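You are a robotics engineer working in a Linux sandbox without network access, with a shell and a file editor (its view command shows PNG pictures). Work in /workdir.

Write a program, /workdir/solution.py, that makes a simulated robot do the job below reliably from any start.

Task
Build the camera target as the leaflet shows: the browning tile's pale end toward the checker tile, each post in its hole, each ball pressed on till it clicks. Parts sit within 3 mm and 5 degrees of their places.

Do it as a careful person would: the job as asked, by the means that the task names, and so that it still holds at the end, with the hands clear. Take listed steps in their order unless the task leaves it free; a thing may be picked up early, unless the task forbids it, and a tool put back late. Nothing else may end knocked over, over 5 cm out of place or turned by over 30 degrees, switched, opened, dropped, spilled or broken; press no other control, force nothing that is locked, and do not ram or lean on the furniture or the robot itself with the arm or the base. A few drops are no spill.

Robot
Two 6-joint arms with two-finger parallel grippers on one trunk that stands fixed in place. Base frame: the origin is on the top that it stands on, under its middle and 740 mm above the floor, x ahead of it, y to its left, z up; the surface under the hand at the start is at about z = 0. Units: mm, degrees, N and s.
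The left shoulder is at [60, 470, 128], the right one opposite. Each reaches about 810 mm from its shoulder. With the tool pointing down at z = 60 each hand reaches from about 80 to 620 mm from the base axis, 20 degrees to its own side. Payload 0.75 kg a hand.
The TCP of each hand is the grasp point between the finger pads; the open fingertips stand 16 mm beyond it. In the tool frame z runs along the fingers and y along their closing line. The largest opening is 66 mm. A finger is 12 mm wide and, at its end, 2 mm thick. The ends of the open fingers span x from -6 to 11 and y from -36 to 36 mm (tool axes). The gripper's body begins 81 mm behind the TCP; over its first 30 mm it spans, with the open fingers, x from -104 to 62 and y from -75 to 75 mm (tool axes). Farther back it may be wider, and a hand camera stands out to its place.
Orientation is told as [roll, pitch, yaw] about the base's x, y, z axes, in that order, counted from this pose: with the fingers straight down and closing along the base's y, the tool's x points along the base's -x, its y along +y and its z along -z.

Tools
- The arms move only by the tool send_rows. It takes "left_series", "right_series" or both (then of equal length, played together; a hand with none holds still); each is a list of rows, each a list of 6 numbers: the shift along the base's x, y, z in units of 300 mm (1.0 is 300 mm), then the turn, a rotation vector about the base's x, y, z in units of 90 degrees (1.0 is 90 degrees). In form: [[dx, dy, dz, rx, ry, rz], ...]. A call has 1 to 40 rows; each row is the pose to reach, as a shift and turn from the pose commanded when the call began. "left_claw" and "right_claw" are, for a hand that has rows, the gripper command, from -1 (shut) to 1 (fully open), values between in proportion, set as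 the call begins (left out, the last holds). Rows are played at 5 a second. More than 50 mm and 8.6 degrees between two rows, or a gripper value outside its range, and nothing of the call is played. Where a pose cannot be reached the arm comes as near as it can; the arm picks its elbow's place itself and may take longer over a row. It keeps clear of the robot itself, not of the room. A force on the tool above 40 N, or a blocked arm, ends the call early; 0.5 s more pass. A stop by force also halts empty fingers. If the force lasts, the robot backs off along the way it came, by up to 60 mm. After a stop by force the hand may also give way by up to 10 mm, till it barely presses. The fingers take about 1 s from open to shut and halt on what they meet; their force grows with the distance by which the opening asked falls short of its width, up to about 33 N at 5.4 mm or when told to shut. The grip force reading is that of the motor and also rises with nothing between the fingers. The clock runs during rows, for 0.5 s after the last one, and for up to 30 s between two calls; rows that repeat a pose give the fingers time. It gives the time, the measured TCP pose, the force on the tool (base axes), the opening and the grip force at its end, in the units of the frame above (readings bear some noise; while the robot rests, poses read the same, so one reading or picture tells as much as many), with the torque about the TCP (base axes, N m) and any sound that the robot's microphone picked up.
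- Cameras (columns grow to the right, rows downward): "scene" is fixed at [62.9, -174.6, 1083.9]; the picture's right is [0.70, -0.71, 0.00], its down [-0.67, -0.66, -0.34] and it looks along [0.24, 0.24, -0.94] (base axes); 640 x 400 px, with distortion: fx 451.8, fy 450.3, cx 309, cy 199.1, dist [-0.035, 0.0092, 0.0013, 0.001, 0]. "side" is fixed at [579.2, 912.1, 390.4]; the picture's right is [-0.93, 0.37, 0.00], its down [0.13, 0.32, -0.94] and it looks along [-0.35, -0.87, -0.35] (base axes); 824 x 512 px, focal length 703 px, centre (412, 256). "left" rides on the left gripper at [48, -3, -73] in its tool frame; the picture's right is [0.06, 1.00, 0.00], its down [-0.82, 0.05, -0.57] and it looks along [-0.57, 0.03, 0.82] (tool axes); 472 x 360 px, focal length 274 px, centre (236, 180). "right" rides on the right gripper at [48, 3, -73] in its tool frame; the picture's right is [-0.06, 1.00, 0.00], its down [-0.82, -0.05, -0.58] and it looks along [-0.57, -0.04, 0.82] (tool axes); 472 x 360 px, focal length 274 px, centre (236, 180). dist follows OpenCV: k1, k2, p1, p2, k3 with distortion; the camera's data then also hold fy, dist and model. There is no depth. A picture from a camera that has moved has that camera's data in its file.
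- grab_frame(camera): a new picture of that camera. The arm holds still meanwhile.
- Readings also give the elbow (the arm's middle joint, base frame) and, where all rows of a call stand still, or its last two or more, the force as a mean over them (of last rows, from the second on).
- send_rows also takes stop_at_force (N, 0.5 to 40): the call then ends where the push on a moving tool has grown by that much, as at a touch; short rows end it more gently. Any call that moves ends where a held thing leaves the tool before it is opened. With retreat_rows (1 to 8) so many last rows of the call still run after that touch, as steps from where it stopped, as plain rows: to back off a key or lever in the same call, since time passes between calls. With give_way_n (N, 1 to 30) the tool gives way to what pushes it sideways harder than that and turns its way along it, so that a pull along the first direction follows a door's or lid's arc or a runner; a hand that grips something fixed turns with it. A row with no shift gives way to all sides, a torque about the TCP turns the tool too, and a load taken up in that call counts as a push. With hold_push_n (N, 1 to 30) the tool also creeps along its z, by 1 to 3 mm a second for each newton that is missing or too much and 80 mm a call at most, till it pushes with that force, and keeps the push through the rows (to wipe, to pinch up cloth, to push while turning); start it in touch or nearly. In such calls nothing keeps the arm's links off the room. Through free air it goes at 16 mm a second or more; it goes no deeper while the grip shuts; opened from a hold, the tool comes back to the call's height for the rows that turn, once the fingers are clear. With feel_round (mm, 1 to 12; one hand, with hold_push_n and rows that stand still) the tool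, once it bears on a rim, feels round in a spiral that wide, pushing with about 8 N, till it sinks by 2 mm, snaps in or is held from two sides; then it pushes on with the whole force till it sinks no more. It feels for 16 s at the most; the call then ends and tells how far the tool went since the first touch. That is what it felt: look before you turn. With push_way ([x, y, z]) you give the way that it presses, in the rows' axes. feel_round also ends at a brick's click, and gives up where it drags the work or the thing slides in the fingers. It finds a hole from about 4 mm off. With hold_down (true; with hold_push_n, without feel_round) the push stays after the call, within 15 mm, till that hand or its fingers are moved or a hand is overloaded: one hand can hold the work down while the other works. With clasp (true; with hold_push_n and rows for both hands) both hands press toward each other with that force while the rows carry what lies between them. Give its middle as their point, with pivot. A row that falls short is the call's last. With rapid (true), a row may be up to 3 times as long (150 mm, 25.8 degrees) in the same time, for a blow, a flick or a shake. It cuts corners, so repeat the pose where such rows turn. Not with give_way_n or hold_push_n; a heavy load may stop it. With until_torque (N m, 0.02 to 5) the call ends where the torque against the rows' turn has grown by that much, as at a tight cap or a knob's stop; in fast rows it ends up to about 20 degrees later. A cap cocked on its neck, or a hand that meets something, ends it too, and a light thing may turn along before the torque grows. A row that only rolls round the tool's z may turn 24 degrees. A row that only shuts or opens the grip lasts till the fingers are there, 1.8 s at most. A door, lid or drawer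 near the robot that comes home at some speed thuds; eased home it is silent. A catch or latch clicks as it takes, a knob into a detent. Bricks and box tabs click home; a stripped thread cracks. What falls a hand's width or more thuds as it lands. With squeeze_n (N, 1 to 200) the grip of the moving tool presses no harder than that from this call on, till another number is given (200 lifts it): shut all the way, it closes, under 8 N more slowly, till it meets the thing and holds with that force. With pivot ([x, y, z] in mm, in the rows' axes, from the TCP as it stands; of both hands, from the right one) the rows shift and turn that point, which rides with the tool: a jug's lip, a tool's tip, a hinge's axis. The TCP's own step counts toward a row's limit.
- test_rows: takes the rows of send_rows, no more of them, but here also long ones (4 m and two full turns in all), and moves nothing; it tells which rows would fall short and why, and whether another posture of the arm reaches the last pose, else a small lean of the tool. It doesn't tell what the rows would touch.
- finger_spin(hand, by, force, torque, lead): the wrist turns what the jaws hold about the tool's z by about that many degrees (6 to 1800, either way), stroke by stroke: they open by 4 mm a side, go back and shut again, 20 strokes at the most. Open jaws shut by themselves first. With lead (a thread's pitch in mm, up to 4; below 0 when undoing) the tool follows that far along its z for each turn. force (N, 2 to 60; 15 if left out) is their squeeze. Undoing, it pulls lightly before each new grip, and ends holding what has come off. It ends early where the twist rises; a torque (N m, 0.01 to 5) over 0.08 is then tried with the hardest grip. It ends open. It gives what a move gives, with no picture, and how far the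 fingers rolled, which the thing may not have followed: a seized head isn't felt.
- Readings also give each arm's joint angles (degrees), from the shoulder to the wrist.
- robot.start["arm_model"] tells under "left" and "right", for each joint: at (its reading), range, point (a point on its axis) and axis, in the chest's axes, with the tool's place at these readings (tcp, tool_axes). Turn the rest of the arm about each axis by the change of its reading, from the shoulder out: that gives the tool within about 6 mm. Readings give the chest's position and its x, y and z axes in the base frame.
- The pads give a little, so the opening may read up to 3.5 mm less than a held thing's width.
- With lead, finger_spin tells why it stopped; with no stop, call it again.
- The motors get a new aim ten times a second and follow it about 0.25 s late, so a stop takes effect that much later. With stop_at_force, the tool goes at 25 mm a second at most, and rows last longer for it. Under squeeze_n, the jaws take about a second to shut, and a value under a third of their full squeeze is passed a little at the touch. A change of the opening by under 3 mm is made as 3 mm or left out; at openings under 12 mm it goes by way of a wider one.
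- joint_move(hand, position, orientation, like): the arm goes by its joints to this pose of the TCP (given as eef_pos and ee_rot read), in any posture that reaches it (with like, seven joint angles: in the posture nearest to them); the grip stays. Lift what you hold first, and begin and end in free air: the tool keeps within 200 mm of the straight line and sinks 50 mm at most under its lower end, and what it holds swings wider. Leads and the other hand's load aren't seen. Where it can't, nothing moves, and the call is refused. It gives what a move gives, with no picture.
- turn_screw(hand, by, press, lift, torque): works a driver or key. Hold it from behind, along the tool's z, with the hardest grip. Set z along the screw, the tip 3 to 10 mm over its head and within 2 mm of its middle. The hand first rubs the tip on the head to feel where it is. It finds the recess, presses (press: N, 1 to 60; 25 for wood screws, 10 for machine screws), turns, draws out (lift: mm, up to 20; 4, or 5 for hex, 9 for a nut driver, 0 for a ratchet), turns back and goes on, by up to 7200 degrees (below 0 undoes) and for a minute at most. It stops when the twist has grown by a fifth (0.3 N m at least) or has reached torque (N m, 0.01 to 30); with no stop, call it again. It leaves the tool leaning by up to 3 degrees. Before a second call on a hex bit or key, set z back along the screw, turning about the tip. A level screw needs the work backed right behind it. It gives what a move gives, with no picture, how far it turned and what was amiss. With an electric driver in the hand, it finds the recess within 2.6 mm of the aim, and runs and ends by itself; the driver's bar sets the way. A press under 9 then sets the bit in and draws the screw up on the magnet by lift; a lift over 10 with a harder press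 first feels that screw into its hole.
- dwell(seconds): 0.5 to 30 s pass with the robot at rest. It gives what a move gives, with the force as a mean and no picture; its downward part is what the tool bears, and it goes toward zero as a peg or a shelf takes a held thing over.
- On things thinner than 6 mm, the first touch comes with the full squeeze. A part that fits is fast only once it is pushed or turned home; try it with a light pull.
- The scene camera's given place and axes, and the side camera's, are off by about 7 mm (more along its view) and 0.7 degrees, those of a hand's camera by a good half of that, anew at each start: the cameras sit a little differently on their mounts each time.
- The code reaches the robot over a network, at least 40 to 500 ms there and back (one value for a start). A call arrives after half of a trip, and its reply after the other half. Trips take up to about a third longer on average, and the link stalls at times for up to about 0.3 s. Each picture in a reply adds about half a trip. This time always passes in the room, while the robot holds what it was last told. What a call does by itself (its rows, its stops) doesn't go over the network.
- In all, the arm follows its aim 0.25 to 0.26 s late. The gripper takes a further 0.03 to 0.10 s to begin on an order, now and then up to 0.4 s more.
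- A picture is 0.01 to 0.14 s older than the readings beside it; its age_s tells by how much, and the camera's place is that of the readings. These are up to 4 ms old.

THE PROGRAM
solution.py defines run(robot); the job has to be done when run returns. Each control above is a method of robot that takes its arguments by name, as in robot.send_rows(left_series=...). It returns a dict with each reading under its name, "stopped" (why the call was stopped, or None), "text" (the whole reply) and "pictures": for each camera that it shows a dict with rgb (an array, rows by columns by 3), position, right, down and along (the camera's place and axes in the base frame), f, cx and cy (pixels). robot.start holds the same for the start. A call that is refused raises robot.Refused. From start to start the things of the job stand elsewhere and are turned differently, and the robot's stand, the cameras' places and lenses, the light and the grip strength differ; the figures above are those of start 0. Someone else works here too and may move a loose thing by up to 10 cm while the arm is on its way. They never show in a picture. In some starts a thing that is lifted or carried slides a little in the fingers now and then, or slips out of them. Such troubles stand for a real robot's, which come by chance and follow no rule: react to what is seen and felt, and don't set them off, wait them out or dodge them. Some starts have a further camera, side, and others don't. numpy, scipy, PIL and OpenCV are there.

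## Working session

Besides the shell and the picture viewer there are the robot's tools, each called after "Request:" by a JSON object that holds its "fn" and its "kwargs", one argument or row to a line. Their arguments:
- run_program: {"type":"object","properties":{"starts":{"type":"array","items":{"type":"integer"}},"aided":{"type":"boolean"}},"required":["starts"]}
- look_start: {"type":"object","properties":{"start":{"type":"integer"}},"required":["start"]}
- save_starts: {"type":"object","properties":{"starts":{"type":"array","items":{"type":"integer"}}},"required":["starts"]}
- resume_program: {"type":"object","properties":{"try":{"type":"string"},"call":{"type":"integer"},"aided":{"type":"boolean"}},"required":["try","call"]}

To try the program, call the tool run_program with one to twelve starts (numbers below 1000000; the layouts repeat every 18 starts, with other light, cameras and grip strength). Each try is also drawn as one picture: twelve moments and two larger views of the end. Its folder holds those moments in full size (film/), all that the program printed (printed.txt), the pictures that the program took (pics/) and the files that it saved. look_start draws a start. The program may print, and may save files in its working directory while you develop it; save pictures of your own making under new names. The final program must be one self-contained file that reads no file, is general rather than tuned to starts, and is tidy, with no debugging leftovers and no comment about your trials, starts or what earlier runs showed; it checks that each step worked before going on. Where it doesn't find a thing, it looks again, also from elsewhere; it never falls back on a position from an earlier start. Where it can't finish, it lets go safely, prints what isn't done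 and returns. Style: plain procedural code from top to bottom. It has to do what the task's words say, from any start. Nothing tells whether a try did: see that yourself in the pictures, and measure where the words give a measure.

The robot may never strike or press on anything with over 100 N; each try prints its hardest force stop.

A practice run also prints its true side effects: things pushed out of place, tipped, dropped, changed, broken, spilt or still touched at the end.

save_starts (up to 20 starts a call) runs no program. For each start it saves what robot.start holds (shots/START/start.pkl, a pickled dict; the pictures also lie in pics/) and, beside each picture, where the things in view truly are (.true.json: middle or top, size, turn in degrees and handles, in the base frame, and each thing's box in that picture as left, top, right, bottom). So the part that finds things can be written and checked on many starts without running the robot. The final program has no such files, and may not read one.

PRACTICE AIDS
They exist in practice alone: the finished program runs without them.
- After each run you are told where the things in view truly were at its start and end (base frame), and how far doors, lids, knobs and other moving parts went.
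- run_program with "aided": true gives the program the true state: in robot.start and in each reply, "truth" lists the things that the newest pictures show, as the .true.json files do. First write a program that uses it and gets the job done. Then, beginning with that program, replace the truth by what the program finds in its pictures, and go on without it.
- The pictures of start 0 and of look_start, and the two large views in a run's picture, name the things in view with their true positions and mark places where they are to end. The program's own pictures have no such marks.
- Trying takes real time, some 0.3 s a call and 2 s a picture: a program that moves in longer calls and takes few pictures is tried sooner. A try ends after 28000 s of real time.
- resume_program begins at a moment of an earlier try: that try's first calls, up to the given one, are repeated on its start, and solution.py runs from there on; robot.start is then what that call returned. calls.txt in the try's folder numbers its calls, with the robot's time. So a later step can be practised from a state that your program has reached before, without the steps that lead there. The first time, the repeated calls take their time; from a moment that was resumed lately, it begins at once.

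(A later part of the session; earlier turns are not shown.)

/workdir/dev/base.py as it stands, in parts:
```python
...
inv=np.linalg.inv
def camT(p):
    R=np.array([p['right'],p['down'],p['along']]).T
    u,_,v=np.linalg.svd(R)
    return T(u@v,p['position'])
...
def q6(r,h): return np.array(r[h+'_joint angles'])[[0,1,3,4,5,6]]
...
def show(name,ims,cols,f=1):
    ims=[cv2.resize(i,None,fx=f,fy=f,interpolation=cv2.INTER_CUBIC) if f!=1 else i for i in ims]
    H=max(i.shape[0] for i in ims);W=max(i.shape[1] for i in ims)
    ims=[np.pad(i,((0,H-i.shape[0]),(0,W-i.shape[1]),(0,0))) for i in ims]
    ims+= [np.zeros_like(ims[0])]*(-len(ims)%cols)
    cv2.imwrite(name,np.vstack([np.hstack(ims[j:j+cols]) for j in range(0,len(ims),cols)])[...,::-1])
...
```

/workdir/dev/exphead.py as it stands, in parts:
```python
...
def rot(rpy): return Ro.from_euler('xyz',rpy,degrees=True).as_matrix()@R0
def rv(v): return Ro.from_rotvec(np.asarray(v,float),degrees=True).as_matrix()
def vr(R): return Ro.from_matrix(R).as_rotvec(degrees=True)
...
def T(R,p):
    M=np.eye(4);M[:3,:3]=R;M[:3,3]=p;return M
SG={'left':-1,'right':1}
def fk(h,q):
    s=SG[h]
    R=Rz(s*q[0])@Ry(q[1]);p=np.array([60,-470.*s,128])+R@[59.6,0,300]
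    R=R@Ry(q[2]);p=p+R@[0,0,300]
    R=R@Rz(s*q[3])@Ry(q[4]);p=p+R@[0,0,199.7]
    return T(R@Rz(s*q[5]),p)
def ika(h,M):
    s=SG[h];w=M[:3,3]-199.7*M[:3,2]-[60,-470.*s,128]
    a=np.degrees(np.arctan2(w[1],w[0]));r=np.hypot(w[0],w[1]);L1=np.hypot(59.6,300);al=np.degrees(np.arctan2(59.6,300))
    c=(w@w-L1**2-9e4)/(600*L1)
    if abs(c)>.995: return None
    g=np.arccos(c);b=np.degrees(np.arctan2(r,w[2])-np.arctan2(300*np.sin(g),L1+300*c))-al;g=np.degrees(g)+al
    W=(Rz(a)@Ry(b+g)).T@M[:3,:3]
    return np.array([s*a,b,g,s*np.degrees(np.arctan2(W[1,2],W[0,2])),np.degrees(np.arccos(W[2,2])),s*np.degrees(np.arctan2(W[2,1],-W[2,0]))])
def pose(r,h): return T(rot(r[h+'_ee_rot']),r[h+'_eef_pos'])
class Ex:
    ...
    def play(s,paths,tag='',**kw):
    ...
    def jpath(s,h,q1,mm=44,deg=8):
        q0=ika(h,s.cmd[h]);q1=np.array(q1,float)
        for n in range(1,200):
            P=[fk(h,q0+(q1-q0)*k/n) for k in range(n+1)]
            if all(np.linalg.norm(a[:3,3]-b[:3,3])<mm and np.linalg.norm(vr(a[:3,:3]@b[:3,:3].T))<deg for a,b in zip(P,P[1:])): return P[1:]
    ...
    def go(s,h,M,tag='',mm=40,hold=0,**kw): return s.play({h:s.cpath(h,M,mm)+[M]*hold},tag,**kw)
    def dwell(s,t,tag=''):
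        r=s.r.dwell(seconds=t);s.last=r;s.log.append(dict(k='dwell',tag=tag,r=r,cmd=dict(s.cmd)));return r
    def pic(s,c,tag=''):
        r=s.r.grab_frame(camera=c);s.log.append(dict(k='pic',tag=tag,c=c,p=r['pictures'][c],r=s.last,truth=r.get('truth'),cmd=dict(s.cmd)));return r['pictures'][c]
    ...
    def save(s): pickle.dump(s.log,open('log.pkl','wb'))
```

```bash
cd /workdir; cat dev/platefit.py; cat tmp/t5.py; cat tmp/tab.py; python tmp/tab.py
```

```text
from base import *
HOLES=np.array([(x,y,0.) for y in(62,12) for x in(-90,-30,30,90)])
def gray(p): return p['rgb'].astype(np.float32).mean(2)
def samp(g,uv): return ndi.map_coordinates(g,[uv[...,1],uv[...,0]],order=1,mode='nearest')
def edges(g,uv,n,R,thr=6):
    s=np.arange(-R-1,R+1.01,.5)
    t=n[:,::-1]*[1,-1]
    pr=sum(samp(g,uv[:,None]+s[None,:,None]*n[:,None]+k*t[:,None]) for k in(-1,0,1))/3
    d=ndi.gaussian_filter1d(pr,1.4,axis=1,order=1)*2
    k=np.argmax(d[:,2:-2]*np.exp(-.5*(s[2:-2]/R)**2*.5),1)+2
    i=np.arange(len(k))
    for _ in range(2): k=np.clip(k+(d[i,k+1]>d[i,k])-(d[i,k-1]>d[i,k])*1,1,len(s)-2)
    a,b,c=d[i,k-1],d[i,k],d[i,k+1]
    off=s[k]+.5*np.clip(.5*(a-c)/(a-2*b+c-1e-9),-1,1)
    ok=(b>thr)&(b>=a)&(b>=c)
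    return off,ok,b
G0=dict(ro=11,ri=4.75,y1=62,y2=12,cx=-58,cy=-50,bx=48,by=-50,gi=1,go=4,h=3,b=0,zr=0.3)
def model(G,campos):
    P=[];N=[];Tn=[];K=[]
    a=np.radians(np.arange(0,360,15));U=np.stack([np.cos(a),np.sin(a),0*a],1);V=np.stack([-np.sin(a),np.cos(a),0*a],1)
    for y in(G['y1'],G['y2']):
        for x in(-90,-30,30,90):
            c=np.array([x,y,G['zr']])
            P+=[c+G['ro']*U,c+G['ri']*U[::2]];N+=[-U,U[::2]];Tn+=[V,V[::2]];K+=[0]*24+[1]*12
    for c,hs in(((G['cx'],G['cy']),(35,25)),((G['bx'],G['by']),(48,18))):
        for ax in(0,1):
            for sg in(-1,1):
                n=np.zeros(3);n[ax]=sg;t=np.zeros(3);t[1-ax]=1
                s=np.linspace(-hs[1-ax]+3,hs[1-ax]-3,int(hs[1-ax]/2.5))
                B=np.r_[c,0]+s[:,None]*t
                side=(campos-(np.r_[c,0]+n*(hs[ax]+2.5)))@n>0
                P+=[B+n*(hs[ax]+G['go'])+[0,0,0 if side else G['h']],B+n*(hs[ax]+G['gi'])+[0,0,G.get('hi',G['h']) if side else 0]]
                N+=[0*B-n,0*B+n];Tn+=[0*B+t]*2;K+=[2 if side else 3]*len(s)+[4 if side else 5]*len(s)
    for ax in(0,1):
        hs=(120,85)
        for sg in(-1,1):
            n=np.zeros(3);n[ax]=sg;t=np.zeros(3);t[1-ax]=1
            if campos@n>hs[ax]-10: continue
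            s=np.arange(-hs[1-ax]+5,hs[1-ax],5.)
            B=n*hs[ax]+s[:,None]*t
            P+=[B];N+=[0*B+n];Tn+=[0*B+t];K+=[6]*len(s)
    return np.vstack(P),np.vstack(N),np.vstack(Tn),np.array(K)
def normals(p,M,P,N,Tn):
    uv=proj(p,ap(M,P));t=proj(p,ap(M,P+.1*Tn))-uv;n=t[:,::-1]*[1,-1]
    n/=np.linalg.norm(n,axis=1)[:,None]
    n*=np.sign(((proj(p,ap(M,P+.1*N))-uv)*n).sum(1))[:,None]
    return uv,n
def upd(M,x): return T(rv(x[3:6]),x[:3])@M
def fingermask(p):
    m=np.zeros(p['rgb'].shape[:2],np.uint8)
    cv2.fillPoly(m,[np.int32([[0,150],[142,105],[158,150],[65,360],[0,360]]),np.int32([[472,160],[315,105],[303,155],[375,360],[472,360]])],1)
    return m>0
def measure(p,M,G,R):
    g=gray(p);cp=inv(M)[:3,3]
    P,N,Tn,K=model(G,cp);uv,n=normals(p,M,P,N,Tn)
    off,ok,b=edges(g,uv,n,R)
    H,W=g.shape
    ok&=(uv[:,0]>3)&(uv[:,0]<W-4)&(uv[:,1]>3)&(uv[:,1]<H-4)&(ap(M,P)[:,2]>20)
    ok&=samp(fingermask(p).astype(np.float32),uv)<.01
    return dict(cp=cp,ok=ok,e=uv+off[:,None]*n,n=n,K=K,b=b)
def res(p,M,G,m,bl):
    P=model(G,m['cp'])[0];ok=m['ok']
    return ((proj(p,ap(M,P[ok]))-m['e'][ok])*m['n'][ok]).sum(1)-bl
def ringblobs(p):
    g=gray(p);th=cv2.GaussianBlur(g,(0,0),12)
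    b=((g>th*1.25)&(g>th+10)).astype(np.uint8)
    cs,hi=cv2.findContours(b,cv2.RETR_CCOMP,cv2.CHAIN_APPROX_NONE);o=[]
    for c,h in zip(cs,hi[0]):
        if h[3]>=0 and len(cs[h[3]])>15:
            A,a=cv2.contourArea(cs[h[3]]),cv2.contourArea(c)
            e=cv2.fitEllipse(cs[h[3]])
            if .06<a/A<.45 and abs(A/(np.pi/4*e[1][0]*e[1][1])-1)<.05 and np.hypot(*(c[:,0].mean(0)-e[0]))<.12*e[1][0]: o.append(e[0])
    return np.array(o).reshape(-1,2)
def fit(p,M,G):
    B=ringblobs(p)
    uv=proj(p,ap(M,HOLES))
    if len(B)>=1:
        best=None
        for b in B:
            for u in uv:
                d=np.linalg.norm(B[:,None]-(uv+b-u)[None],axis=2).min(1)
                sc=np.minimum(d,10).sum()+np.linalg.norm(b-u)*.3
                if best is None or sc<best[0]: best=(sc,b-u)
        D=np.linalg.norm(B[:,None]-(uv+best[1])[None],axis=2);j=D.argmin(1);k=D.min(1)<15
        x=least_squares(lambda x:np.r_[(proj(p,ap(upd(M,x),HOLES[j[k]]))-B[k]).ravel(),x[:3]/10,x[3:]/5],np.zeros(6)).x
        M=upd(M,x)
    for R in(7,4,2,2):
        m=measure(p,M,G,R)
        r=least_squares(lambda x:res(p,upd(M,x),G,m,x[6]),np.zeros(7),loss='cauchy',f_scale=R/5)
        M=upd(M,r.x)
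    return M,m,r
def draw(p,M,G,m,f=2):
    im=cv2.resize(p['rgb'],None,fx=f,fy=f,interpolation=cv2.INTER_CUBIC)
    uv=proj(p,ap(M,model(G,m['cp'])[0]))
    for u,o in zip(uv,m['ok']):
        if np.abs(u).max()<2000: cv2.circle(im,tuple(np.int32((u+.5)*f)),1,(0,255,0) if o else(255,0,0),-1)
    return im
def bundle(V,G,keys):
    for it in range(3):
        ms=[measure(p,M,G,2) for p,M in V]
        def f(x):
            g=dict(G);g.update({k:G[k]+x[i] for i,k in enumerate(keys)});y=x[len(keys):].reshape(-1,6)
            return np.concatenate([res(p,upd(M,z),g,m,g['b']) for (p,M),m,z in zip(V,ms,y)])
        r=least_squares(f,np.zeros(len(keys)+6*len(V)),loss='cauchy',f_scale=.3,max_nfev=12)
        G=dict(G);G.update({k:round(float(G[k]+r.x[i]),2) for i,k in enumerate(keys)})
        V=[(p,upd(M,z)) for (p,M),z in zip(V,r.x[len(keys):].reshape(-1,6))]
        K=np.concatenate([m['K'][m['ok']] for m in ms])
        print(G,[ (round(np.median(r.fun[K==k]),2),round(np.median(abs(r.fun[K==k])),2)) for k in range(7)])
    return V,G
import sys,glob,os;sys.path.insert(0,'dev')
from base import *
from exphead import ika
def model(h,q,x,opt):
    q=q+x[:6];s=SG[h]
    l=x[12:16] if 'l' in opt else np.zeros(4)
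    b=x[16:19] if 'b' in opt else np.zeros(3)
    t=x[19:21] if 't' in opt else np.zeros(2)
    w=x[21:26] if 'w' in opt else np.zeros(5)
    R=rv([t[0],t[1],0])@Rz(s*q[0])@Ry(q[1]);p=np.array([60,-470.*s,128])+b+R@[59.6,l[3],300+l[0]]
    R=R@Ry(q[2]);p=p+R@[w[0],0,300+l[1]]
    R=R@Rz(s*q[3])@rv([w[3],0,0])@Ry(q[4]);p=p+R@[w[1],w[2],199.7+l[2]]
    return T(R@rv([w[4],0,0])@Rz(s*q[5]),p)
SIG=np.r_[[3]*6,[8]*3,[2]*3,[8]*4,[8]*3,[1,1],[5,5,5,1,1]]
for d in sys.argv[1:]:
    O=pickle.load(open(d+'/cal.pkl','rb'))
    for h in SG:
        D=[o for o in O if o['h']==h and o['e']<.3]
        X=np.mean([o['X'] for o in D],0);u,_,v=np.linalg.svd(X[:3,:3]);X[:3,:3]=u@v
        Q=[ika(h,o['Cr']@inv(X)) for o in D];Q=[q if q is not None else o['q'] for q,o in zip(Q,D)]
        for opt in('b','bt','bl','bw'):
            def f(x,raw=False):
                R=[]
                for o,q in zip(D,Q):
                    C=model(h,q,x,opt)@X@T(rv(x[9:12]),x[6:9]);P=o['P']@T(Rz(x[28]),[x[26],x[27],0])
                    E=o['Mc']@inv(inv(C)@P);e=np.r_[E[:3,3],vr(E[:3,:3])]
                    R.append(e if raw else np.linalg.solve(np.linalg.cholesky(o['cov']+np.diag([.3]*3+[.08]*3)**2),e))
                return np.array(R) if raw else np.r_[np.ravel(R),x[:26]/SIG,x[26:]/.3]
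            r=least_squares(f,np.zeros(29),max_nfev=8);x=r.x
            print(d[-2:],h[0],'%-3s'%opt,'%3.0f'%r.cost,f(x,True).std(0).round(2),'dq',x[:6].round(1),'cam',x[6:12].round(1),'b',x[16:19].round(1),x[12:16].round(1) if 'l' in opt else '',x[19:21].round(1) if 't' in opt else '',x[21:26].round(1) if 'w' in opt else '')
import json,glob
for i in range(18):
    T={}
    for f in glob.glob(f'shots/{i}/pics/*.true.json'):
        for t in json.load(open(f))['things']:
            T[(t['name'],tuple(t['centre']))]=t
    s=f'{i}: '
    for k in sorted(T):
        t=T[k];c=t['centre']
        n=t['name'].split()[0][:3]
        if n=='mar': s+=f"o({c[0]:.0f},{c[1]:.0f}{','+str(c[2]) if c[2]!=14 else ''}{' T'+str(t['tilt']) if t['tilt'] else ''}) "
        elif t['name'].endswith(' post'): s+=f"{n}({c[0]:.0f},{c[1]:.0f}{' L'+str(t['yaw']) if t['tilt'] else ''}{' z'+str(t['foot_top_z'][0]) if not t['tilt'] and t['foot_top_z'][0] else ''}) "
        else: s+=f"{n}({c[0]:.0f},{c[1]:.0f},{t['yaw']:.0f}) "
    print(s)
0: blu(493,249) bro(270,-347,-6) che(391,-56,-75) gre(452,463) lea(624,-110,-90) o(147,-117) o(353,-310) o(370,-215) o(452,-172) o(480,113) peg(300,-150,-90) pos(350,430,-90) pur(237,428) red(427,349 L160.0) tar(193,174,-83) yel(345,245) 
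1: blu(406,423) bro(307,-286,-78) che(313,-131,-123) gre(146,321 L-112.0) lea(504,-132,-91) o(63,83) o(107,-183) o(130,77) o(150,-260) o(410,142) peg(200,-150,-90) pos(250,430,-90) pur(186,393) red(291,617 L-75.0) tar(258,114,-92) yel(78,153) 
2: blu(372,175) bro(359,-435,-73) che(272,-534,104) gre(168,92) lea(563,-332,-91) o(142,-246) o(163,-8) o(323,-333) o(374,-241) o(399,-327) peg(250,-350,-90) pos(300,230,-90) pur(468,216) red(187,348 L-1.0) tar(355,-49,-93) yel(398,336) 
3: blu(521,274) bro(202,-174,-107) che(455,-232,-174) gre(451,330) lea(625,-274,-89) o(173,50) o(304,-494) o(369,-238) o(371,-378) o(516,23) peg(300,-300,-90) pos(350,280,-90) pur(542,140) red(423,224 L7.0) tar(354,4,-91) yel(212,-24) 
4: blu(162,36) bro(377,-364,-126) che(339,-239,159) gre(486,25) lea(565,-307,-91) o(76,-264) o(175,-70) o(212,-495) o(249,-402,22.0) o(308,-150) peg(247,-337,-88) pos(300,280,-90) pur(398,202) red(408,413 L-132.0) tar(355,1,-91) yel(494,287) 
5: blu(338,578) bro(392,-339,-165) che(453,-145,79) gre(530,184) lea(620,-184,-92) o(76,-127) o(161,-367) o(240,-143) o(349,-128) o(442,-31) peg(300,-200,-90) pos(350,380,-90) pur(471,309) red(181,295 L29.0) tar(250,90,69) yel(555,353) 
6: blu(345,140) bro(38,-125,-5) che(320,-238,43) gre(157,228) lea(506,-280,-89) o(130,-80) o(271,-330) o(307,-520) o(330,-467) o(338,-380) peg(200,-300,-90) pos(250,280,-90) pur(160,114) red(149,343 L86.0) tar(296,-21,-88) yel(410,178) 
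7: blu(132,239) bro(452,-201,1) che(453,-116,68) gre(446,406) lea(624,-184,-90) o(104,-311) o(226,-100) o(236,-168) o(340,-360) o(486,-348) peg(300,-200,-90) pos(350,380,-90) pur(267,290) red(296,577 L-66.0) tar(384,88,-85) yel(276,359) 
8: blu(338,178) bro(445,-407,-74) che(411,-182,12) gre(248,287) lea(627,-173,-90) o(188,-397) o(220,-310) o(292,-261,22.0) o(377,-362) o(379,-290) peg(300,-250,-90) pos(350,330,-90) pur(373,526) red(495,296 L-16.0) tar(333,-7,5) yel(277,129) 
9: blu(502,459) bro(194,-304,24) che(212,-79,-72) gre(299,617) lea(608,-128,-89) o(163,151) o(176,-202) o(389,14) o(415,-198) o(434,-48) peg(300,-150,-90) pos(350,430,-90) pur(454,527) red(269,448 L-3.0) tar(353,167,-90) yel(454,369) 
10: blu(546,332) bro(336,-340,-34) che(412,-101,-129) gre(223,488) o(108,101) o(134,-263) o(145,-66) o(237,-140) o(284,283) peg(300,-150,-90) pos(350,430,-90) pur(418,594) red(432,461 L100.0) tar(374,129,-91) yel(182,94) 
11: blu(546,211) bro(312,-425,125) che(413,-339,71) gre(204,307) lea(617,-187,-90) o(151,-179) o(164,5) o(210,141) o(223,-74) o(441,-43) peg(300,-200,-90) pos(350,380,-90) pur(266,344) red(477,319 L97.0) tar(382,114,-93) yel(214,204) 
12: blu(101,33) bro(379,-306,-164) che(124,-63,-24) gre(152,110) lea(564,-263,-87) o(141,-252) o(148,-350) o(200,27) o(250,-487) o(337,-396) peg(250,-300,-90) pos(305,287,-89) pur(194,364) red(223,284 L-90.0) tar(334,-30,88) yel(519,303) 
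13: blu(442,270) bro(234,-517,-133) che(169,-191,-60) gre(265,484) lea(556,-267,-93) o(153,-98) o(162,-302) o(323,-269) o(328,-172) o(375,-196) peg(250,-300,-90) pos(297,294,-86) pur(196,401 L-72.0) red(474,62 L-42.0) tar(311,-6,-88) yel(124,244) 
14: blu(165,196) bro(368,-256,-127) che(389,-105,149) gre(362,297) lea(559,-158,-86) o(101,-209) o(150,-365) o(219,-446) o(258,-297,22.0) o(390,33) peg(235,-268,-82) pos(300,280,-90) pur(422,98) red(432,359 L-168.0) tar(196,12,4) yel(446,176) 
15: blu(564,368) bro(424,-392,66) che(456,-153,-64) gre(263,397) lea(620,-166,-91) o(77,-98) o(208,-195) o(311,-398) o(370,-155) o(375,-253) peg(300,-200,-90) pos(350,380,-90) pur(429,263) red(171,267 L106.0) tar(369,70,92) yel(443,389) 
16: blu(194,287) bro(351,-369,100) che(80,-161,-98) gre(409,-14) lea(562,-191,-92) o(102,-280) o(221,-469) o(358,-278) o(378,-153) o(397,-215) peg(250,-300,-90) pos(370,269,-65) pur(508,194 L-67.0) red(334,471 L-93.0) tar(235,-16,-88) yel(187,390) 
17: blu(563,172) bro(422,-280,-85) che(346,-498,-129) gre(137,169) lea(608,-293,-95) o(171,-373) o(191,-71) o(228,-217) o(240,-34) o(456,-198) peg(300,-300,-90) pos(350,280,-90) pur(468,267) red(197,56 L-143.0) tar(376,-34,-95) yel(591,53) 
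```

```bash
cd /workdir; cat shots/9/pics/*scene*.true.json | head -c 5000; ls runs/004_start9 runs/004_start9/pics runs/006_start19
```

```text
{"time_s": 0.0, "things": [{"name": "target plate", "centre": [353.0, 167.0, 13.0], "size": [240.0, 170.0, 26.0], "yaw": -90.0, "tilt": 0, "foot_top_z": [0.0, 26.0], "box": [210, 134, 305, 204]}, {"name": "checker tile", "centre": [212.0, -79.0, 8.0], "size": [70.0, 50.0, 16.0], "yaw": -72.0, "tilt": 0, "foot_top_z": [0.0, 16.0], "box": [339, 202, 372, 230]}, {"name": "browning tile", "centre": [194.0, -304.0, 8.0], "size": [96.0, 36.0, 16.0], "yaw": 24.0, "tilt": 0, "foot_top_z": [0.0, 16.0], "box": [427, 197, 459, 236]}, {"name": "red post", "centre": [269.0, 448.0, 13.0], "size": [33.0, 33.0, 117.0], "yaw": -3.0, "tilt": 95, "foot_top_z": [-9.0, 34.0], "box": [126, 200, 173, 213]}, {"name": "blue post", "centre": [502.0, 459.0, 51.0], "size": [33.0, 33.0, 102.0], "yaw": -81.0, "tilt": 0, "foot_top_z": [0.0, 102.0], "box": [132, 107, 152, 128]}, {"name": "green post", "centre": [299.0, 617.0, 44.0], "size": [33.0, 33.0, 87.0], "yaw": -57.0, "tilt": 0, "foot_top_z": [0.0, 87.0], "box": [69, 191, 91, 206]}, {"name": "yellow post", "centre": [454.0, 369.0, 36.0], "size": [33.0, 33.0, 72.0], "yaw": -16.0, "tilt": 0, "foot_top_z": [0.0, 72.0], "box": [171, 127, 185, 143]}, {"name": "purple post", "centre": [454.0, 527.0, 29.0], "size": [33.0, 33.0, 58.0], "yaw": 122.0, "tilt": 0, "foot_top_z": [0.0, 58.0], "box": [112, 133, 127, 146]}, {"name": "marker ball", "centre": [176.0, -202.0, 14.0], "size": [24.0, 23.0, 27.0], "yaw": 117.0, "tilt": 0, "foot_top_z": [0.0, 27.0], "box": [400, 221, 410, 230]}, {"name": "marker ball", "centre": [163.0, 151.0, 14.0], "size": [24.0, 23.0, 27.0], "yaw": 131.0, "tilt": 0, "foot_top_z": [0.0, 27.0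], "box": [261, 236, 271, 245]}, {"name": "marker ball", "centre": [389.0, 14.0, 14.0], "size": [24.0, 23.0, 27.0], "yaw": -113.0, "tilt": 0, "foot_top_z": [0.0, 27.0], "box": [310, 147, 319, 156]}, {"name": "marker ball", "centre": [434.0, -48.0, 14.0], "size": [24.0, 23.0, 27.0], "yaw": 112.0, "tilt": 0, "foot_top_z": [0.0, 27.0], "box": [332, 130, 341, 138]}, {"name": "marker ball", "centre": [415.0, -198.0, 14.0], "size": [24.0, 23.0, 27.0], "yaw": 97.0, "tilt": 0, "foot_top_z": [0.0, 27.0], "box": [389, 133, 398, 142]}, {"name": "post block", "centre": [350.0, 430.0, 10.0], "size": [250.0, 60.0, 20.0], "yaw": -90.0, "tilt": 0, "foot_top_z": [0.0, 20.0], "box": [107, 161, 206, 192]}, {"name": "peg strip", "centre": [300.0, -150.0, 7.0], "size": [240.0, 40.0, 13.0], "yaw": -90.0, "tilt": 0, "foot_top_z": [0.0, 13.0], "box": [333, 170, 425, 192]}, {"name": "leaflet", "centre": [608.0, -128.0, 133.0], "size": [420.0, 193.0, 265.0], "yaw": -89.0, "tilt": 0, "foot_top_z": [0.0, 265.0], "box": [278, -8, 463, 112]}]}runs/004_start9:
calls.txt
film
film.png
log.pkl
pics
printed.txt
solution.py

runs/004_start9/pics:
000_left.json
000_left.png
000_right.json
000_right.png
000_scene.json
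000_scene.png
000_side.json
000_side.png
003_left.json
003_left.png
007_left.json
007_left.png
009_left.json
009_left.png
011_left.json
011_left.png
014_left.json
014_left.png
016_left.json
016_left.png
020_left.json
020_left.png
022_left.json
022_left.png
025_left.json
025_left.png
028_left.json
028_left.png
031_left.json
031_left.png
036_right.json
036_right.png
038_right.json
038_right.png
040_right.json
040_right.png
045_right.json
045_right.png
049_right.json
049_right.png
051_right.json
051_right.png
052_scene.json
052_scene.png
053_side.json
053_side.png

runs/006_start19:
cal.pkl
cal.png
calls.txt
film
film.png
log.pkl
pics
printed.txt
solution.py
```

View /workdir/start0/pics/000_scene.png

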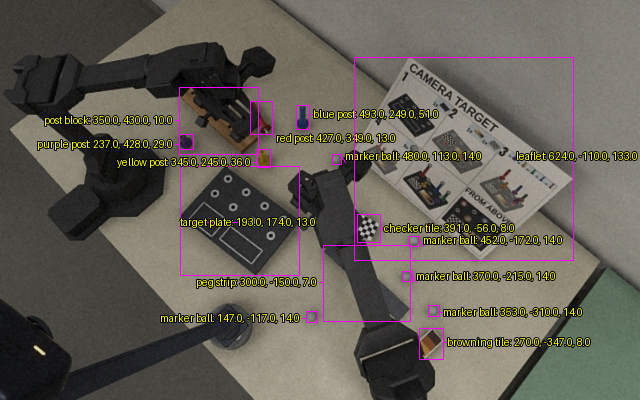

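View /workdir/start0/pics/000_side.png

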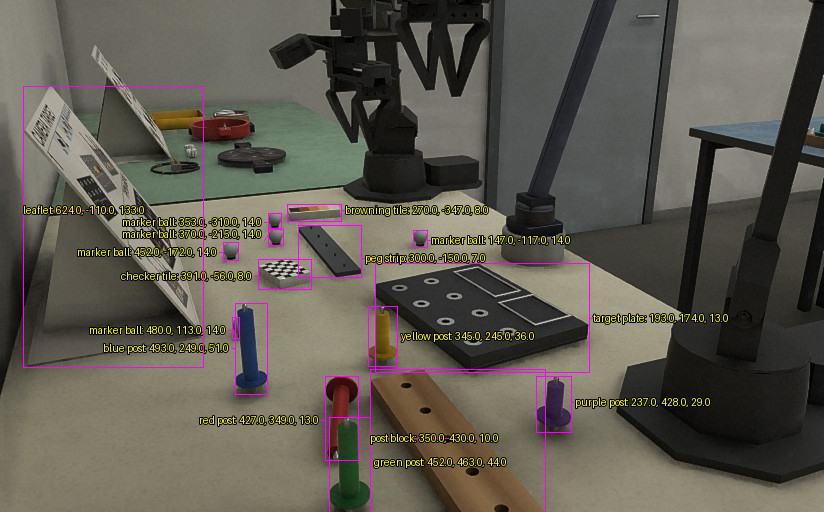

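```bash
cd /workdir; cat > tmp/v1.py <<'E'
import sys;sys.path.insert(0,'dev')
from base import *
L=pickle.load(open('runs/004_start9/log.pkl','rb'))
ims=[]
for t in L:
    print(t[0],t[1])
    if t[1] in('left','right') and t[0] in 'chijkopqm':
        ims.append(t[3]['pictures'][t[1]]['rgb'])
show('tmp/a.png',ims,3)
E
python tmp/v1.py | tr '\n' ' '
```

```text
a left b left c left d left e left f left g left h left i left j left k left l right m right n right o right p right q right s scene t side 
```

View /workdir/tmp/a.png

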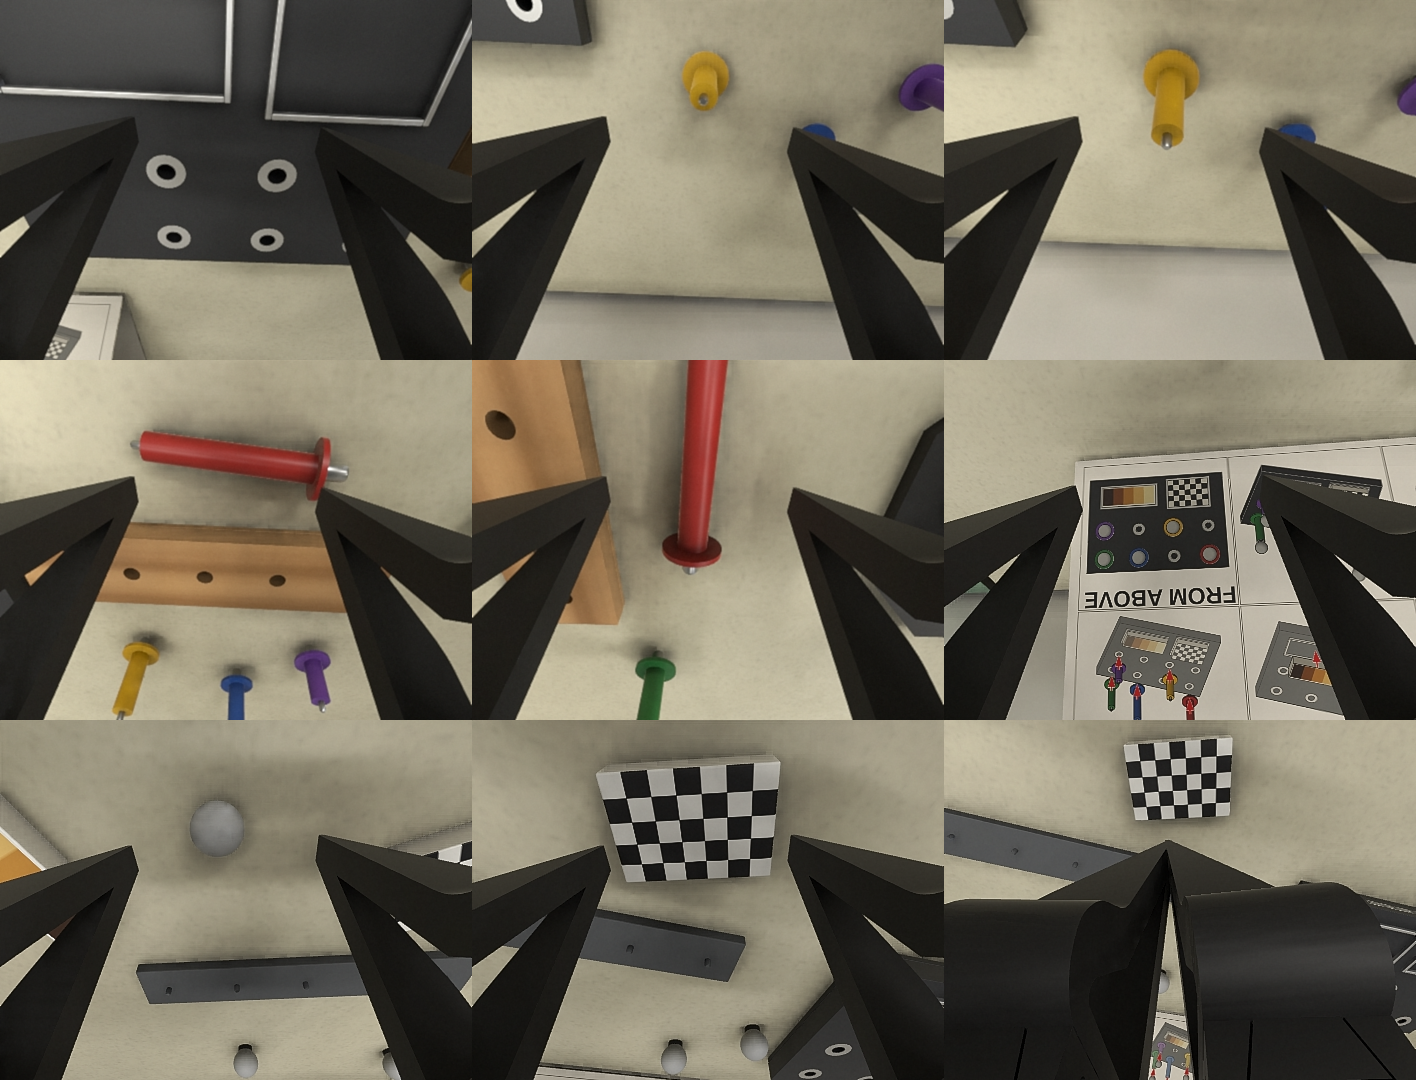

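```bash
cd /workdir; cat > tmp/k1.py <<'E'
import sys,glob;sys.path.insert(0,'dev')
from base import *
from exphead import ika
for i in range(18):
    s=pickle.load(open(f'shots/{i}/start.pkl','rb'));p=s['pictures']['left'];q=s['pictures']['right']
    print(i,p['rgb'].shape,p['f'],p['cx'],p['cy'],'dist' in p,q['f'],[ (inv(pose(s,h))@camT(s['pictures'][h]))[:3,3].round(0) for h in SG],vr((inv(pose(s,'left'))@camT(p))[:3,:3]).round(0))
def jac(h,q):
    M=fk(h,q);J=[]
    for j in range(6):
        N=fk(h,q+np.eye(6)[j]*.01);J.append(np.r_[(N[:3,3]-M[:3,3])/1000,np.radians(vr(N[:3,:3]@M[:3,:3].T))]/np.radians(.01))
    return np.array(J).T
for d in sorted(glob.glob('runs/006_start*/log.pkl')):
    L=pickle.load(open(d,'rb'))
    for h in SG:
        A=[];B=[];Q=[]
        for e in L:
            if e['k']=='move' and e['tag']=='cal':
                r=e['r'];q=q6(r,h);qc=ika(h,e['cmd'][h])
                if qc is None or q[2]<35 or q[4]<25 or abs(qc-q).max()>4: continue
                A.append(qc-q);B.append(jac(h,q).T@np.r_[r[h+'_force'],r[h+'_ft_torque']]);Q.append(q)
        if len(A)<5: continue
        A=np.array(A);B=np.array(B);Q=np.radians(Q)
        o=[]
        for j in range(6):
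            X=[A[:,j]]
            if j==1: X+=[np.sin(Q[:,1]+.19),np.sin(Q[:,1]+Q[:,2])]
            if j==2: X+=[np.sin(Q[:,1]+Q[:,2])]
            X=np.array(X).T;c=np.linalg.lstsq(X,B[:,j],rcond=None)[0];o.append((c.round(2).tolist(),float(np.std(X@c-B[:,j]).round(2)),float(np.abs(B[:,j]).mean().round(2))))
        print(d[9:16],h[0],len(A),o)
E
python tmp/k1.py
```

```text
0 (360, 472, 3) 273.8 236.0 180.0 False 273.8 [array([ 48.,  -2., -73.]), array([ 47.,   3., -73.])] [-28. -26.  84.]
1 (360, 472, 3) 273.8 236.0 180.0 False 273.8 [array([ 48.,  -3., -73.]), array([ 48.,   3., -73.])] [-28. -26.  84.]
2 (360, 472, 3) 273.8 236.0 180.0 False 273.8 [array([ 48.,  -4., -73.]), array([ 48.,   3., -73.])] [-28. -26.  84.]
3 (360, 472, 3) 273.8 236.0 180.0 False 273.8 [array([ 47.,  -2., -73.]), array([ 47.,   2., -72.])] [-28. -26.  84.]
4 (360, 472, 3) 273.8 236.0 180.0 False 273.8 [array([ 47.,  -2., -73.]), array([ 47.,   3., -73.])] [-28. -26.  84.]
5 (360, 472, 3) 273.8 236.0 180.0 False 273.8 [array([ 48.,  -4., -73.]), array([ 48.,   3., -73.])] [-28. -26.  84.]
6 (360, 472, 3) 273.8 236.0 180.0 False 273.8 [array([ 48.,  -4., -73.]), array([ 48.,   3., -73.])] [-28. -26.  84.]
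7 (360, 472, 3) 273.8 236.0 180.0 False 273.8 [array([ 49.,  -2., -73.]), array([ 47.,   3., -73.])] [-28. -27.  84.]
8 (360, 472, 3) 273.8 236.0 180.0 False 273.8 [array([ 48.,  -3., -73.]), array([ 47.,   3., -73.])] [-28. -26.  84.]
9 (360, 472, 3) 273.8 236.0 180.0 False 273.8 [array([ 49.,  -2., -73.]), array([ 47.,   3., -73.])] [-28. -26.  84.]
10 (360, 472, 3) 273.8 236.0 180.0 False 273.8 [array([ 48.,  -2., -73.]), array([ 47.,   3., -73.])] [-28. -26.  84.]
11 (360, 472, 3) 273.8 236.0 180.0 False 273.8 [array([ 49.,  -4., -73.]), array([ 48.,   3., -73.])] [-28. -26.  84.]
12 (360, 472, 3) 273.8 236.0 180.0 False 273.8 [array([ 47.,  -2., -73.]), array([ 46.,   2., -70.])] [-28. -26.  84.]
13 (360, 472, 3) 273.8 236.0 180.0 False 273.8 [array([ 48.,  -2., -73.]), array([ 48.,   3., -72.])] [-28. -27.  84.]
14 (360, 472, 3) 273.8 236.0 180.0 False 273.8 [array([ 48.,  -2., -73.]), array([ 48.,   3., -73.])] [-28. -26.  84.]
15 (360, 472, 3) 273.8 236.0 180.0 False 273.8 [array([ 47.,  -3., -73.]), array([ 48.,   3., -73.])] [-28. -27.  84.]
16 (360, 472, 3) 273.8 236.0 180.0 False 273.8 [array([ 47.,  -4., -73.]), array([ 48.,   3., -73.])] [-28. -26.  84.]
17 (360, 472, 3) 273.8 236.0 180.0 False 273.8 [array([ 47.,  -1., -73.]), array([ 48.,   3., -72.])] [-28. -26.  84.]
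start19 l 24 [([-0.16], 0.28, 0.25), ([-0.43, 0.75, 0.25], 0.42, 0.45), ([-0.78, 0.16], 2.04, 1.73), ([-0.14], 0.25, 0.23), ([-1.5], 0.9, 1.02), ([-0.05], 0.08, 0.08)]
start19 r 23 [([-0.32], 0.31, 0.28), ([0.93, 1.25, 0.56], 0.5, 0.57), ([-2.13, 0.87], 1.49, 1.92), ([0.03], 0.1, 0.09), ([0.72], 1.66, 1.37), ([0.01], 0.07, 0.07)]
start20 l 23 [([0.13], 0.32, 0.26), ([-0.39, 1.05, -0.04], 0.6, 0.47), ([-1.44, 1.64], 1.57, 1.32), ([-0.08], 0.15, 0.16), ([-0.1], 1.17, 0.83), ([0.04], 0.09, 0.09)]
start20 r 23 [([-0.07], 0.32, 0.24), ([0.11, 2.11, 0.63], 0.53, 0.6), ([-0.98, 0.88], 2.28, 2.13), ([-0.09], 0.15, 0.15), ([-0.22], 1.45, 1.26), ([0.04], 0.07, 0.07)]
start26 l 21 [([0.08], 0.35, 0.32), ([-0.35, 2.76, 0.26], 0.36, 0.47), ([-0.81, 1.87], 1.35, 1.63), ([-0.03], 0.16, 0.13), ([-0.19], 1.06, 0.9), ([-0.06], 0.08, 0.1)]
start26 r 24 [([0.13], 0.22, 0.23), ([-1.05, -0.3, -0.54], 0.56, 0.51), ([0.96, -1.32], 1.53, 1.54), ([-0.04], 0.19, 0.18), ([0.01], 1.12, 0.98), ([0.02], 0.09, 0.09)]
start30 l 23 [([-0.16], 0.38, 0.33), ([-0.33, 0.61, 0.23], 0.92, 0.73), ([-1.81, 2.88], 1.13, 1.6), ([-0.02], 0.17, 0.14), ([-0.07], 1.1, 0.87), ([-0.01], 0.06, 0.05)]
start30 r 22 [([-0.04], 0.34, 0.27), ([0.32, 1.62, 0.41], 0.53, 0.53), ([-1.48, 0.95], 1.0, 1.24), ([0.04], 0.15, 0.13), ([0.33], 1.02, 0.83), ([-0.0], 0.06, 0.04)]
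```

```bash
cd /workdir; cat dev/exphead.py - > solution.py <<'E'
def run(robot):
    np.set_printoptions(precision=1,suppress=True)
    e=Ex(robot);h='left'
    def pr(t,r): print(t,'pos',r[h+'_eef_pos'],'rot',r[h+'_ee_rot'],'F',r[h+'_force'],'cmd',e.cmd[h][:3,3],'t',r['clock'],r['stopped'])
    r=robot.joint_move(hand=h,position=[330,560,280],orientation=[0,0,0]);pr('jm',r);print(r['text'][:600])
    e.cmd[h]=T(rot([0,0,0]),[330,560,280])
    pr('zero',e.play({h:[e.cmd[h]]*2},'zero'))
    s=robot.start['pictures']['side'];c=np.array(s['position']);a=np.array(s['along']);print(c,a)
    p=c+a*330;p[2]=max(p[2]-50,230)
    az=np.degrees(np.arctan2(a[1],a[0]))
    for k,(dy,cl) in enumerate([(90,1),(45,1),(0,1),(180,1),(180,-.3),(90,-.3)]):
        M=T(rot([0,0,az+dy]),p);q=ika(h,M);print(q)
        if q is None or abs(q[5])>170: continue
        e.play({h:e.jpath(h,q)},'shape',left_claw=cl);e.dwell(.5);e.pic('side','shape');e.pic(h,'shape')
    for cl in(1,.75,.5,.25,0,-.25,-.5,-.75,1):
        r=e.play({h:[e.cmd[h]]*3},'claw',left_claw=cl);print(cl,r[h+'_grip_width'],r['clock']);e.pic(h,'claw')
    for xy,tilt,h in(((170,300),0,'left'),((330,-400),0,'right'),((330,-270),40,'right')):
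        R=rot([0,0,0]) if tilt==0 else rv([tilt,0,0])@rot([0,0,90])
        M=T(R,[*xy,200]);e.play({h:e.jpath(h,ika(h,M))},'to',**{h+'_claw':-1})
        e.go(h,T(R,[*xy,50]))
        for z in(30,20,10,5,0,-5,-10,-15,-20,-25,-30):
            r=e.go(h,T(R,[*xy,z]),'press',hold=2);pr(z,r)
            if r['stopped']:
                print(r['text'][:700]);pr('zero',e.play({h:[e.cmd[h]]*3},'zero'));break
        r=robot.joint_move(hand=h,position=[*xy,150],orientation=[0,0,0]);e.cmd[h]=T(rot([0,0,0]),[*xy,150]);pr('jm',r)
    e.save()
E
```

```text
(no output)
```

Request:
{"fn": "run_program", "kwargs": {
  "starts": [9]
}}

```text
start 9: the program ran to its end; ended at 52 s after 43 calls; force stops 3, the hardest at 49 N; side effects: none; picture: runs/007_start9/film.png
truly, at the start (base frame, mm): target plate middle [353.0, 167.0, 13.0], turned -90.0 degrees; checker tile middle [212.0, -79.0, 8.0], turned -72.0 degrees; browning tile middle [194.0, -304.0, 8.0], turned 24.0 degrees; red post middle [269.0, 448.0, 13.0], turned -3.0 degrees; blue post middle [502.0, 459.0, 51.0], turned -81.0 degrees; green post middle [299.0, 617.0, 44.0], turned -57.0 degrees; yellow post middle [454.0, 369.0, 36.0], turned -16.0 degrees; purple post middle [454.0, 527.0, 29.0], turned 122.0 degrees; marker ball middle [176.0, -202.0, 14.0], turned 117.0 degrees; marker ball middle [163.0, 151.0, 14.0], turned 131.0 degrees; marker ball middle [389.0, 14.0, 14.0], turned -113.0 degrees; marker ball middle [434.0, -48.0, 14.0], turned 112.0 degrees; marker ball middle [415.0, -198.0, 14.0], turned 97.0 degrees; post block middle [350.0, 430.0, 10.0], turned -90.0 degrees; peg strip middle [300.0, -150.0, 7.0], turned -90.0 degrees; leaflet middle [608.0, -128.0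, 133.0], turned -89.0 degrees
truly, at the end (base frame, mm): target plate middle [353.0, 167.0, 13.0], turned -90.0 degrees; checker tile middle [212.0, -79.0, 8.0], turned -72.0 degrees; browning tile middle [194.0, -304.0, 8.0], turned 24.0 degrees; red post middle [269.0, 448.0, 13.0], turned -3.0 degrees; blue post middle [502.0, 459.0, 51.0], turned -81.0 degrees; green post middle [299.0, 617.0, 44.0], turned -57.0 degrees; yellow post middle [454.0, 369.0, 36.0], turned -16.0 degrees; purple post middle [454.0, 527.0, 29.0], turned 122.0 degrees; marker ball middle [176.0, -202.0, 14.0], turned 117.0 degrees; marker ball middle [163.0, 151.0, 14.0], turned 131.0 degrees; marker ball middle [389.0, 14.0, 14.0], turned -113.0 degrees; marker ball middle [434.0, -48.0, 14.0], turned 112.0 degrees; marker ball middle [415.0, -198.0, 14.0], turned 97.0 degrees; peg strip middle [295.0, -147.0, 7.0], turned -92.0 degrees; post block middle [350.0, 430.0, 10.0], turned -90.0 degrees; leaflet middle [608.0, -128.0, 133.0], turned -89.0 degrees
ed one
clock: 36.5
left_eef_pos: [168.2, 302.9, 144.1]
left_ee_rot: [1.0, 0.8, 0.1]
left_force: [1.9, 0.2, 0.9]
left_mean force: [0.98, -0.64, -2.89]
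left_ft_torque: [-0.07, 0.05, -0.04]
left_grip_width: 0.0
left_grasp_force: 0.0
left_joint angles: [56.9, -27.6, 0.0, 132.6, 0.2, 76.3, 57.0]
left_elbow: [13.1, 541.9, 421.9]
right_eef_pos: [330.2, -402.2, 16.6]
right_ee_rot: [-0.2, -0.9, 0.0]
right_force: [1.8, 0.2, 0.8]
right_mean force: [-11.76, -3.47, 38.83]
right_ft_torque: [-0.03, 0.06, -0.02]
right_grip_width: 0.0
right_grasp_force: 0.1
right_joint angles: [14.4, 0.6, 0.0, 134.1, -0.5, 44.5, 14.8]
right_elbow: [121.2, -454.0, 427.0]
right joints allow a turn about the tool's z of: [160.0, -190.
zero pos [330.5, -402.0, 16.6] rot [-0.1, -0.9, -0.1] F [0.4, -0.2, 1.3] cmd [ 330. -400.    0.] t 37.8 None
jm pos [326.6, -402.1, 140.6] rot [-0.5, 1.8, -0.4] F [0.8, 1.0, -4.4] cmd [ 330. -400.  150.] t 39.2 None
30 pos [329.0, -272.0, 27.7] rot [0.5, -39.8, 89.6] F [0.6, -0.6, 5.2] cmd [ 330. -270.   30.] t 45.2 None
20 pos [329.3, -272.0, 23.1] rot [0.0, -40.3, 90.0] F [-5.2, -7.0, 19.5] cmd [ 330. -270.   20.] t 46.5 None
press STOPPED stopped in row 3 (right hand): the force on the tool passed its limit at 49 N (the readings are from after the stop); the commanded pose is now the measured one
10 pos [329.3, -272.3, 23.2] rot [-0.4, -41.3, 90.3] F [-2.6, 1.0, -1.8] cmd [ 330. -270.   10.] t 47.5 stopped in row 3 (right hand): the force on the tool passed its limit at 49 N (the readings are from after the stop); the commanded pose is now the measured one
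clock: 47.5
left_eef_pos: [168.0, 303.0, 143.9]
left_ee_rot: [1.1, 0.8, 0.1]
left_force: [1.5, 0.1, 0.0]
left_mean force: [1.59, 0.23, -0.24]
left_ft_torque: [-0.04, 0.03, -0.03]
left_grip_width: 0.0
left_grasp_force: 0.0
left_joint angles: [57.0, -27.6, 0.0, 132.6, 0.1, 76.3, 57.0]
left_elbow: [13.1, 541.9, 421.9]
right_eef_pos: [329.3, -272.3, 23.2]
right_ee_rot: [-0.4, -41.3, 90.3]
right_force: [-2.6, 1.0, -1.8]
right_mean force: [-14.56, -14.44, 36.43]
right_ft_torque: [-0.06, -0.15, -0.08]
right_grip_width: 0.0
right_grasp_force: 0.0
right_joint angles: [13.8, 8.1, 0.0, 136.2, 64.3, 45.2, -127.6]
right_elbow: [158.0, -445.8, 417.1]
right joints allow a turn about the tool's z of: [300.0
zero pos [329.2, -272.5, 23.2] rot [-0.4, -41.3, 90.4] F [-1.4, 0.2, -0.5] cmd [ 330. -270.   10.] t 48.8 None
jm pos [327.5, -273.5, 138.3] rot [-1.2, 1.8, -0.1] F [1.3, -0.3, -4.4] cmd [ 330. -270.  150.] t 51.7 None
```

```bash
cd /workdir; grep -v "^\(left\|right\|clock\)" runs/007_start9/printed.txt | cut -c1-170; cat > tmp/v2.py <<'E'
import sys;sys.path.insert(0,'dev')
from base import *
L=pickle.load(open('runs/007_start9/log.pkl','rb'))
ims=[e['p']['rgb'] for e in L if e['k']=='pic' and e['c']=='side']
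ims=[(255*(i/255.)**.6).astype(np.uint8)[:420,150:720] for i in ims]
show('tmp/a.png',ims,3)
E
python tmp/v2.py
```

```text
jm pos [330.0, 559.4, 279.5] rot [0.0, 0.2, 0.3] F [1.3, -0.6, 4.7] cmd [325.  467.6 337.9] t 1.2 None
chest position: [0.2, -0.3, 127.9]
chest ax
zero pos [330.3, 559.6, 278.7] rot [-0.1, 0.2, 0.2] F [2.3, -1.8, 4.5] cmd [330. 560. 280.] t 2.3 None
[-380.8 1291.6  462.8] [ 0.5 -0.8 -0.2]
None
None
None
None
None
None
1 66.0 3.5
0.75 58.1 5.1
0.5 49.9 6.8
0.25 41.0 8.6
0 33.1 10.2
-0.25 25.0 11.9
-0.5 16.1 13.5
-0.75 7.9 14.9
1 66.0 17.4
30 pos [169.0, 299.8, 30.3] rot [0.2, 0.4, 0.1] F [0.2, -1.4, 3.2] cmd [170. 300.  30.] t 22.7 None
20 pos [169.5, 299.0, 20.7] rot [0.2, 0.3, 0.1] F [0.1, -1.4, 4.6] cmd [170. 300.  20.] t 23.9 None
press STOPPED stopped in row 3 (left hand): the force on the tool passed its limit at 44 N (the readings are from after the stop); the commanded pose is now the measured 
10 pos [169.4, 299.8, 17.0] rot [0.3, 0.2, -0.1] F [-0.9, 3.4, 2.4] cmd [170. 300.  10.] t 25.1 stopped in row 3 (left hand): the force on the tool passed its limit at 44
ches
zero pos [169.4, 299.8, 17.0] rot [0.3, 0.2, -0.1] F [-0.4, 1.6, 2.5] cmd [170. 300.  10.] t 26.4 None
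jm pos [167.9, 303.6, 142.2] rot [1.2, 0.9, 0.2] F [-1.1, 1.7, -5.1] cmd [170. 300. 150.] t 27.8 None
30 pos [330.3, -400.9, 36.3] rot [-0.3, -0.8, 0.3] F [1.1, -1.1, 3.7] cmd [ 330. -400.   30.] t 31.7 None
20 pos [330.0, -400.8, 25.8] rot [-0.3, -0.7, 0.2] F [0.8, -0.2, 3.4] cmd [ 330. -400.   20.] t 33.0 None
10 pos [329.7, -401.0, 16.4] rot [-0.3, -0.7, 0.2] F [0.8, -0.7, 9.8] cmd [ 330. -400.   10.] t 34.2 None
5 pos [329.6, -401.0, 16.3] rot [-0.3, -0.7, 0.2] F [-7.2, -1.9, 27.4] cmd [ 330. -400.    5.] t 35.5 None
press STOPPED stopped in row 3 (right hand): the force on the tool passed its limit at 45 N (the readings are from after the stop); the commanded pose is now the measured
0 pos [330.2, -402.2, 16.6] rot [-0.2, -0.9, 0.0] F [1.8, 0.2, 0.8] cmd [ 330. -400.    0.] t 36.5 stopped in row 3 (right hand): the force on the tool passed its limit a
zero pos [330.5, -402.0, 16.6] rot [-0.1, -0.9, -0.1] F [0.4, -0.2, 1.3] cmd [ 330. -400.    0.] t 37.8 None
jm pos [326.6, -402.1, 140.6] rot [-0.5, 1.8, -0.4] F [0.8, 1.0, -4.4] cmd [ 330. -400.  150.] t 39.2 None
30 pos [329.0, -272.0, 27.7] rot [0.5, -39.8, 89.6] F [0.6, -0.6, 5.2] cmd [ 330. -270.   30.] t 45.2 None
20 pos [329.3, -272.0, 23.1] rot [0.0, -40.3, 90.0] F [-5.2, -7.0, 19.5] cmd [ 330. -270.   20.] t 46.5 None
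press STOPPED stopped in row 3 (right hand): the force on the tool passed its limit at 49 N (the readings are from after the stop); the commanded pose is now the measured
10 pos [329.3, -272.3, 23.2] rot [-0.4, -41.3, 90.3] F [-2.6, 1.0, -1.8] cmd [ 330. -270.   10.] t 47.5 stopped in row 3 (right hand): the force on the tool passed its li
zero pos [329.2, -272.5, 23.2] rot [-0.4, -41.3, 90.4] F [-1.4, 0.2, -0.5] cmd [ 330. -270.   10.] t 48.8 None
jm pos [327.5, -273.5, 138.3] rot [-1.2, 1.8, -0.1] F [1.3, -0.3, -4.4] cmd [ 330. -270.  150.] t 51.7 NoneTraceback (most recent call last):
  File "/workdir/tmp/v2.py", line 6, in <module>
    show('tmp/a.png',ims,3)
    ~~~~^^^^^^^^^^^^^^^^^^^
  File "/workdir/dev/base.py", line 43, in show
    H=max(i.shape[0] for i in ims);W=max(i.shape[1] for i in ims)
ValueError: max() iterable argument is empty
```

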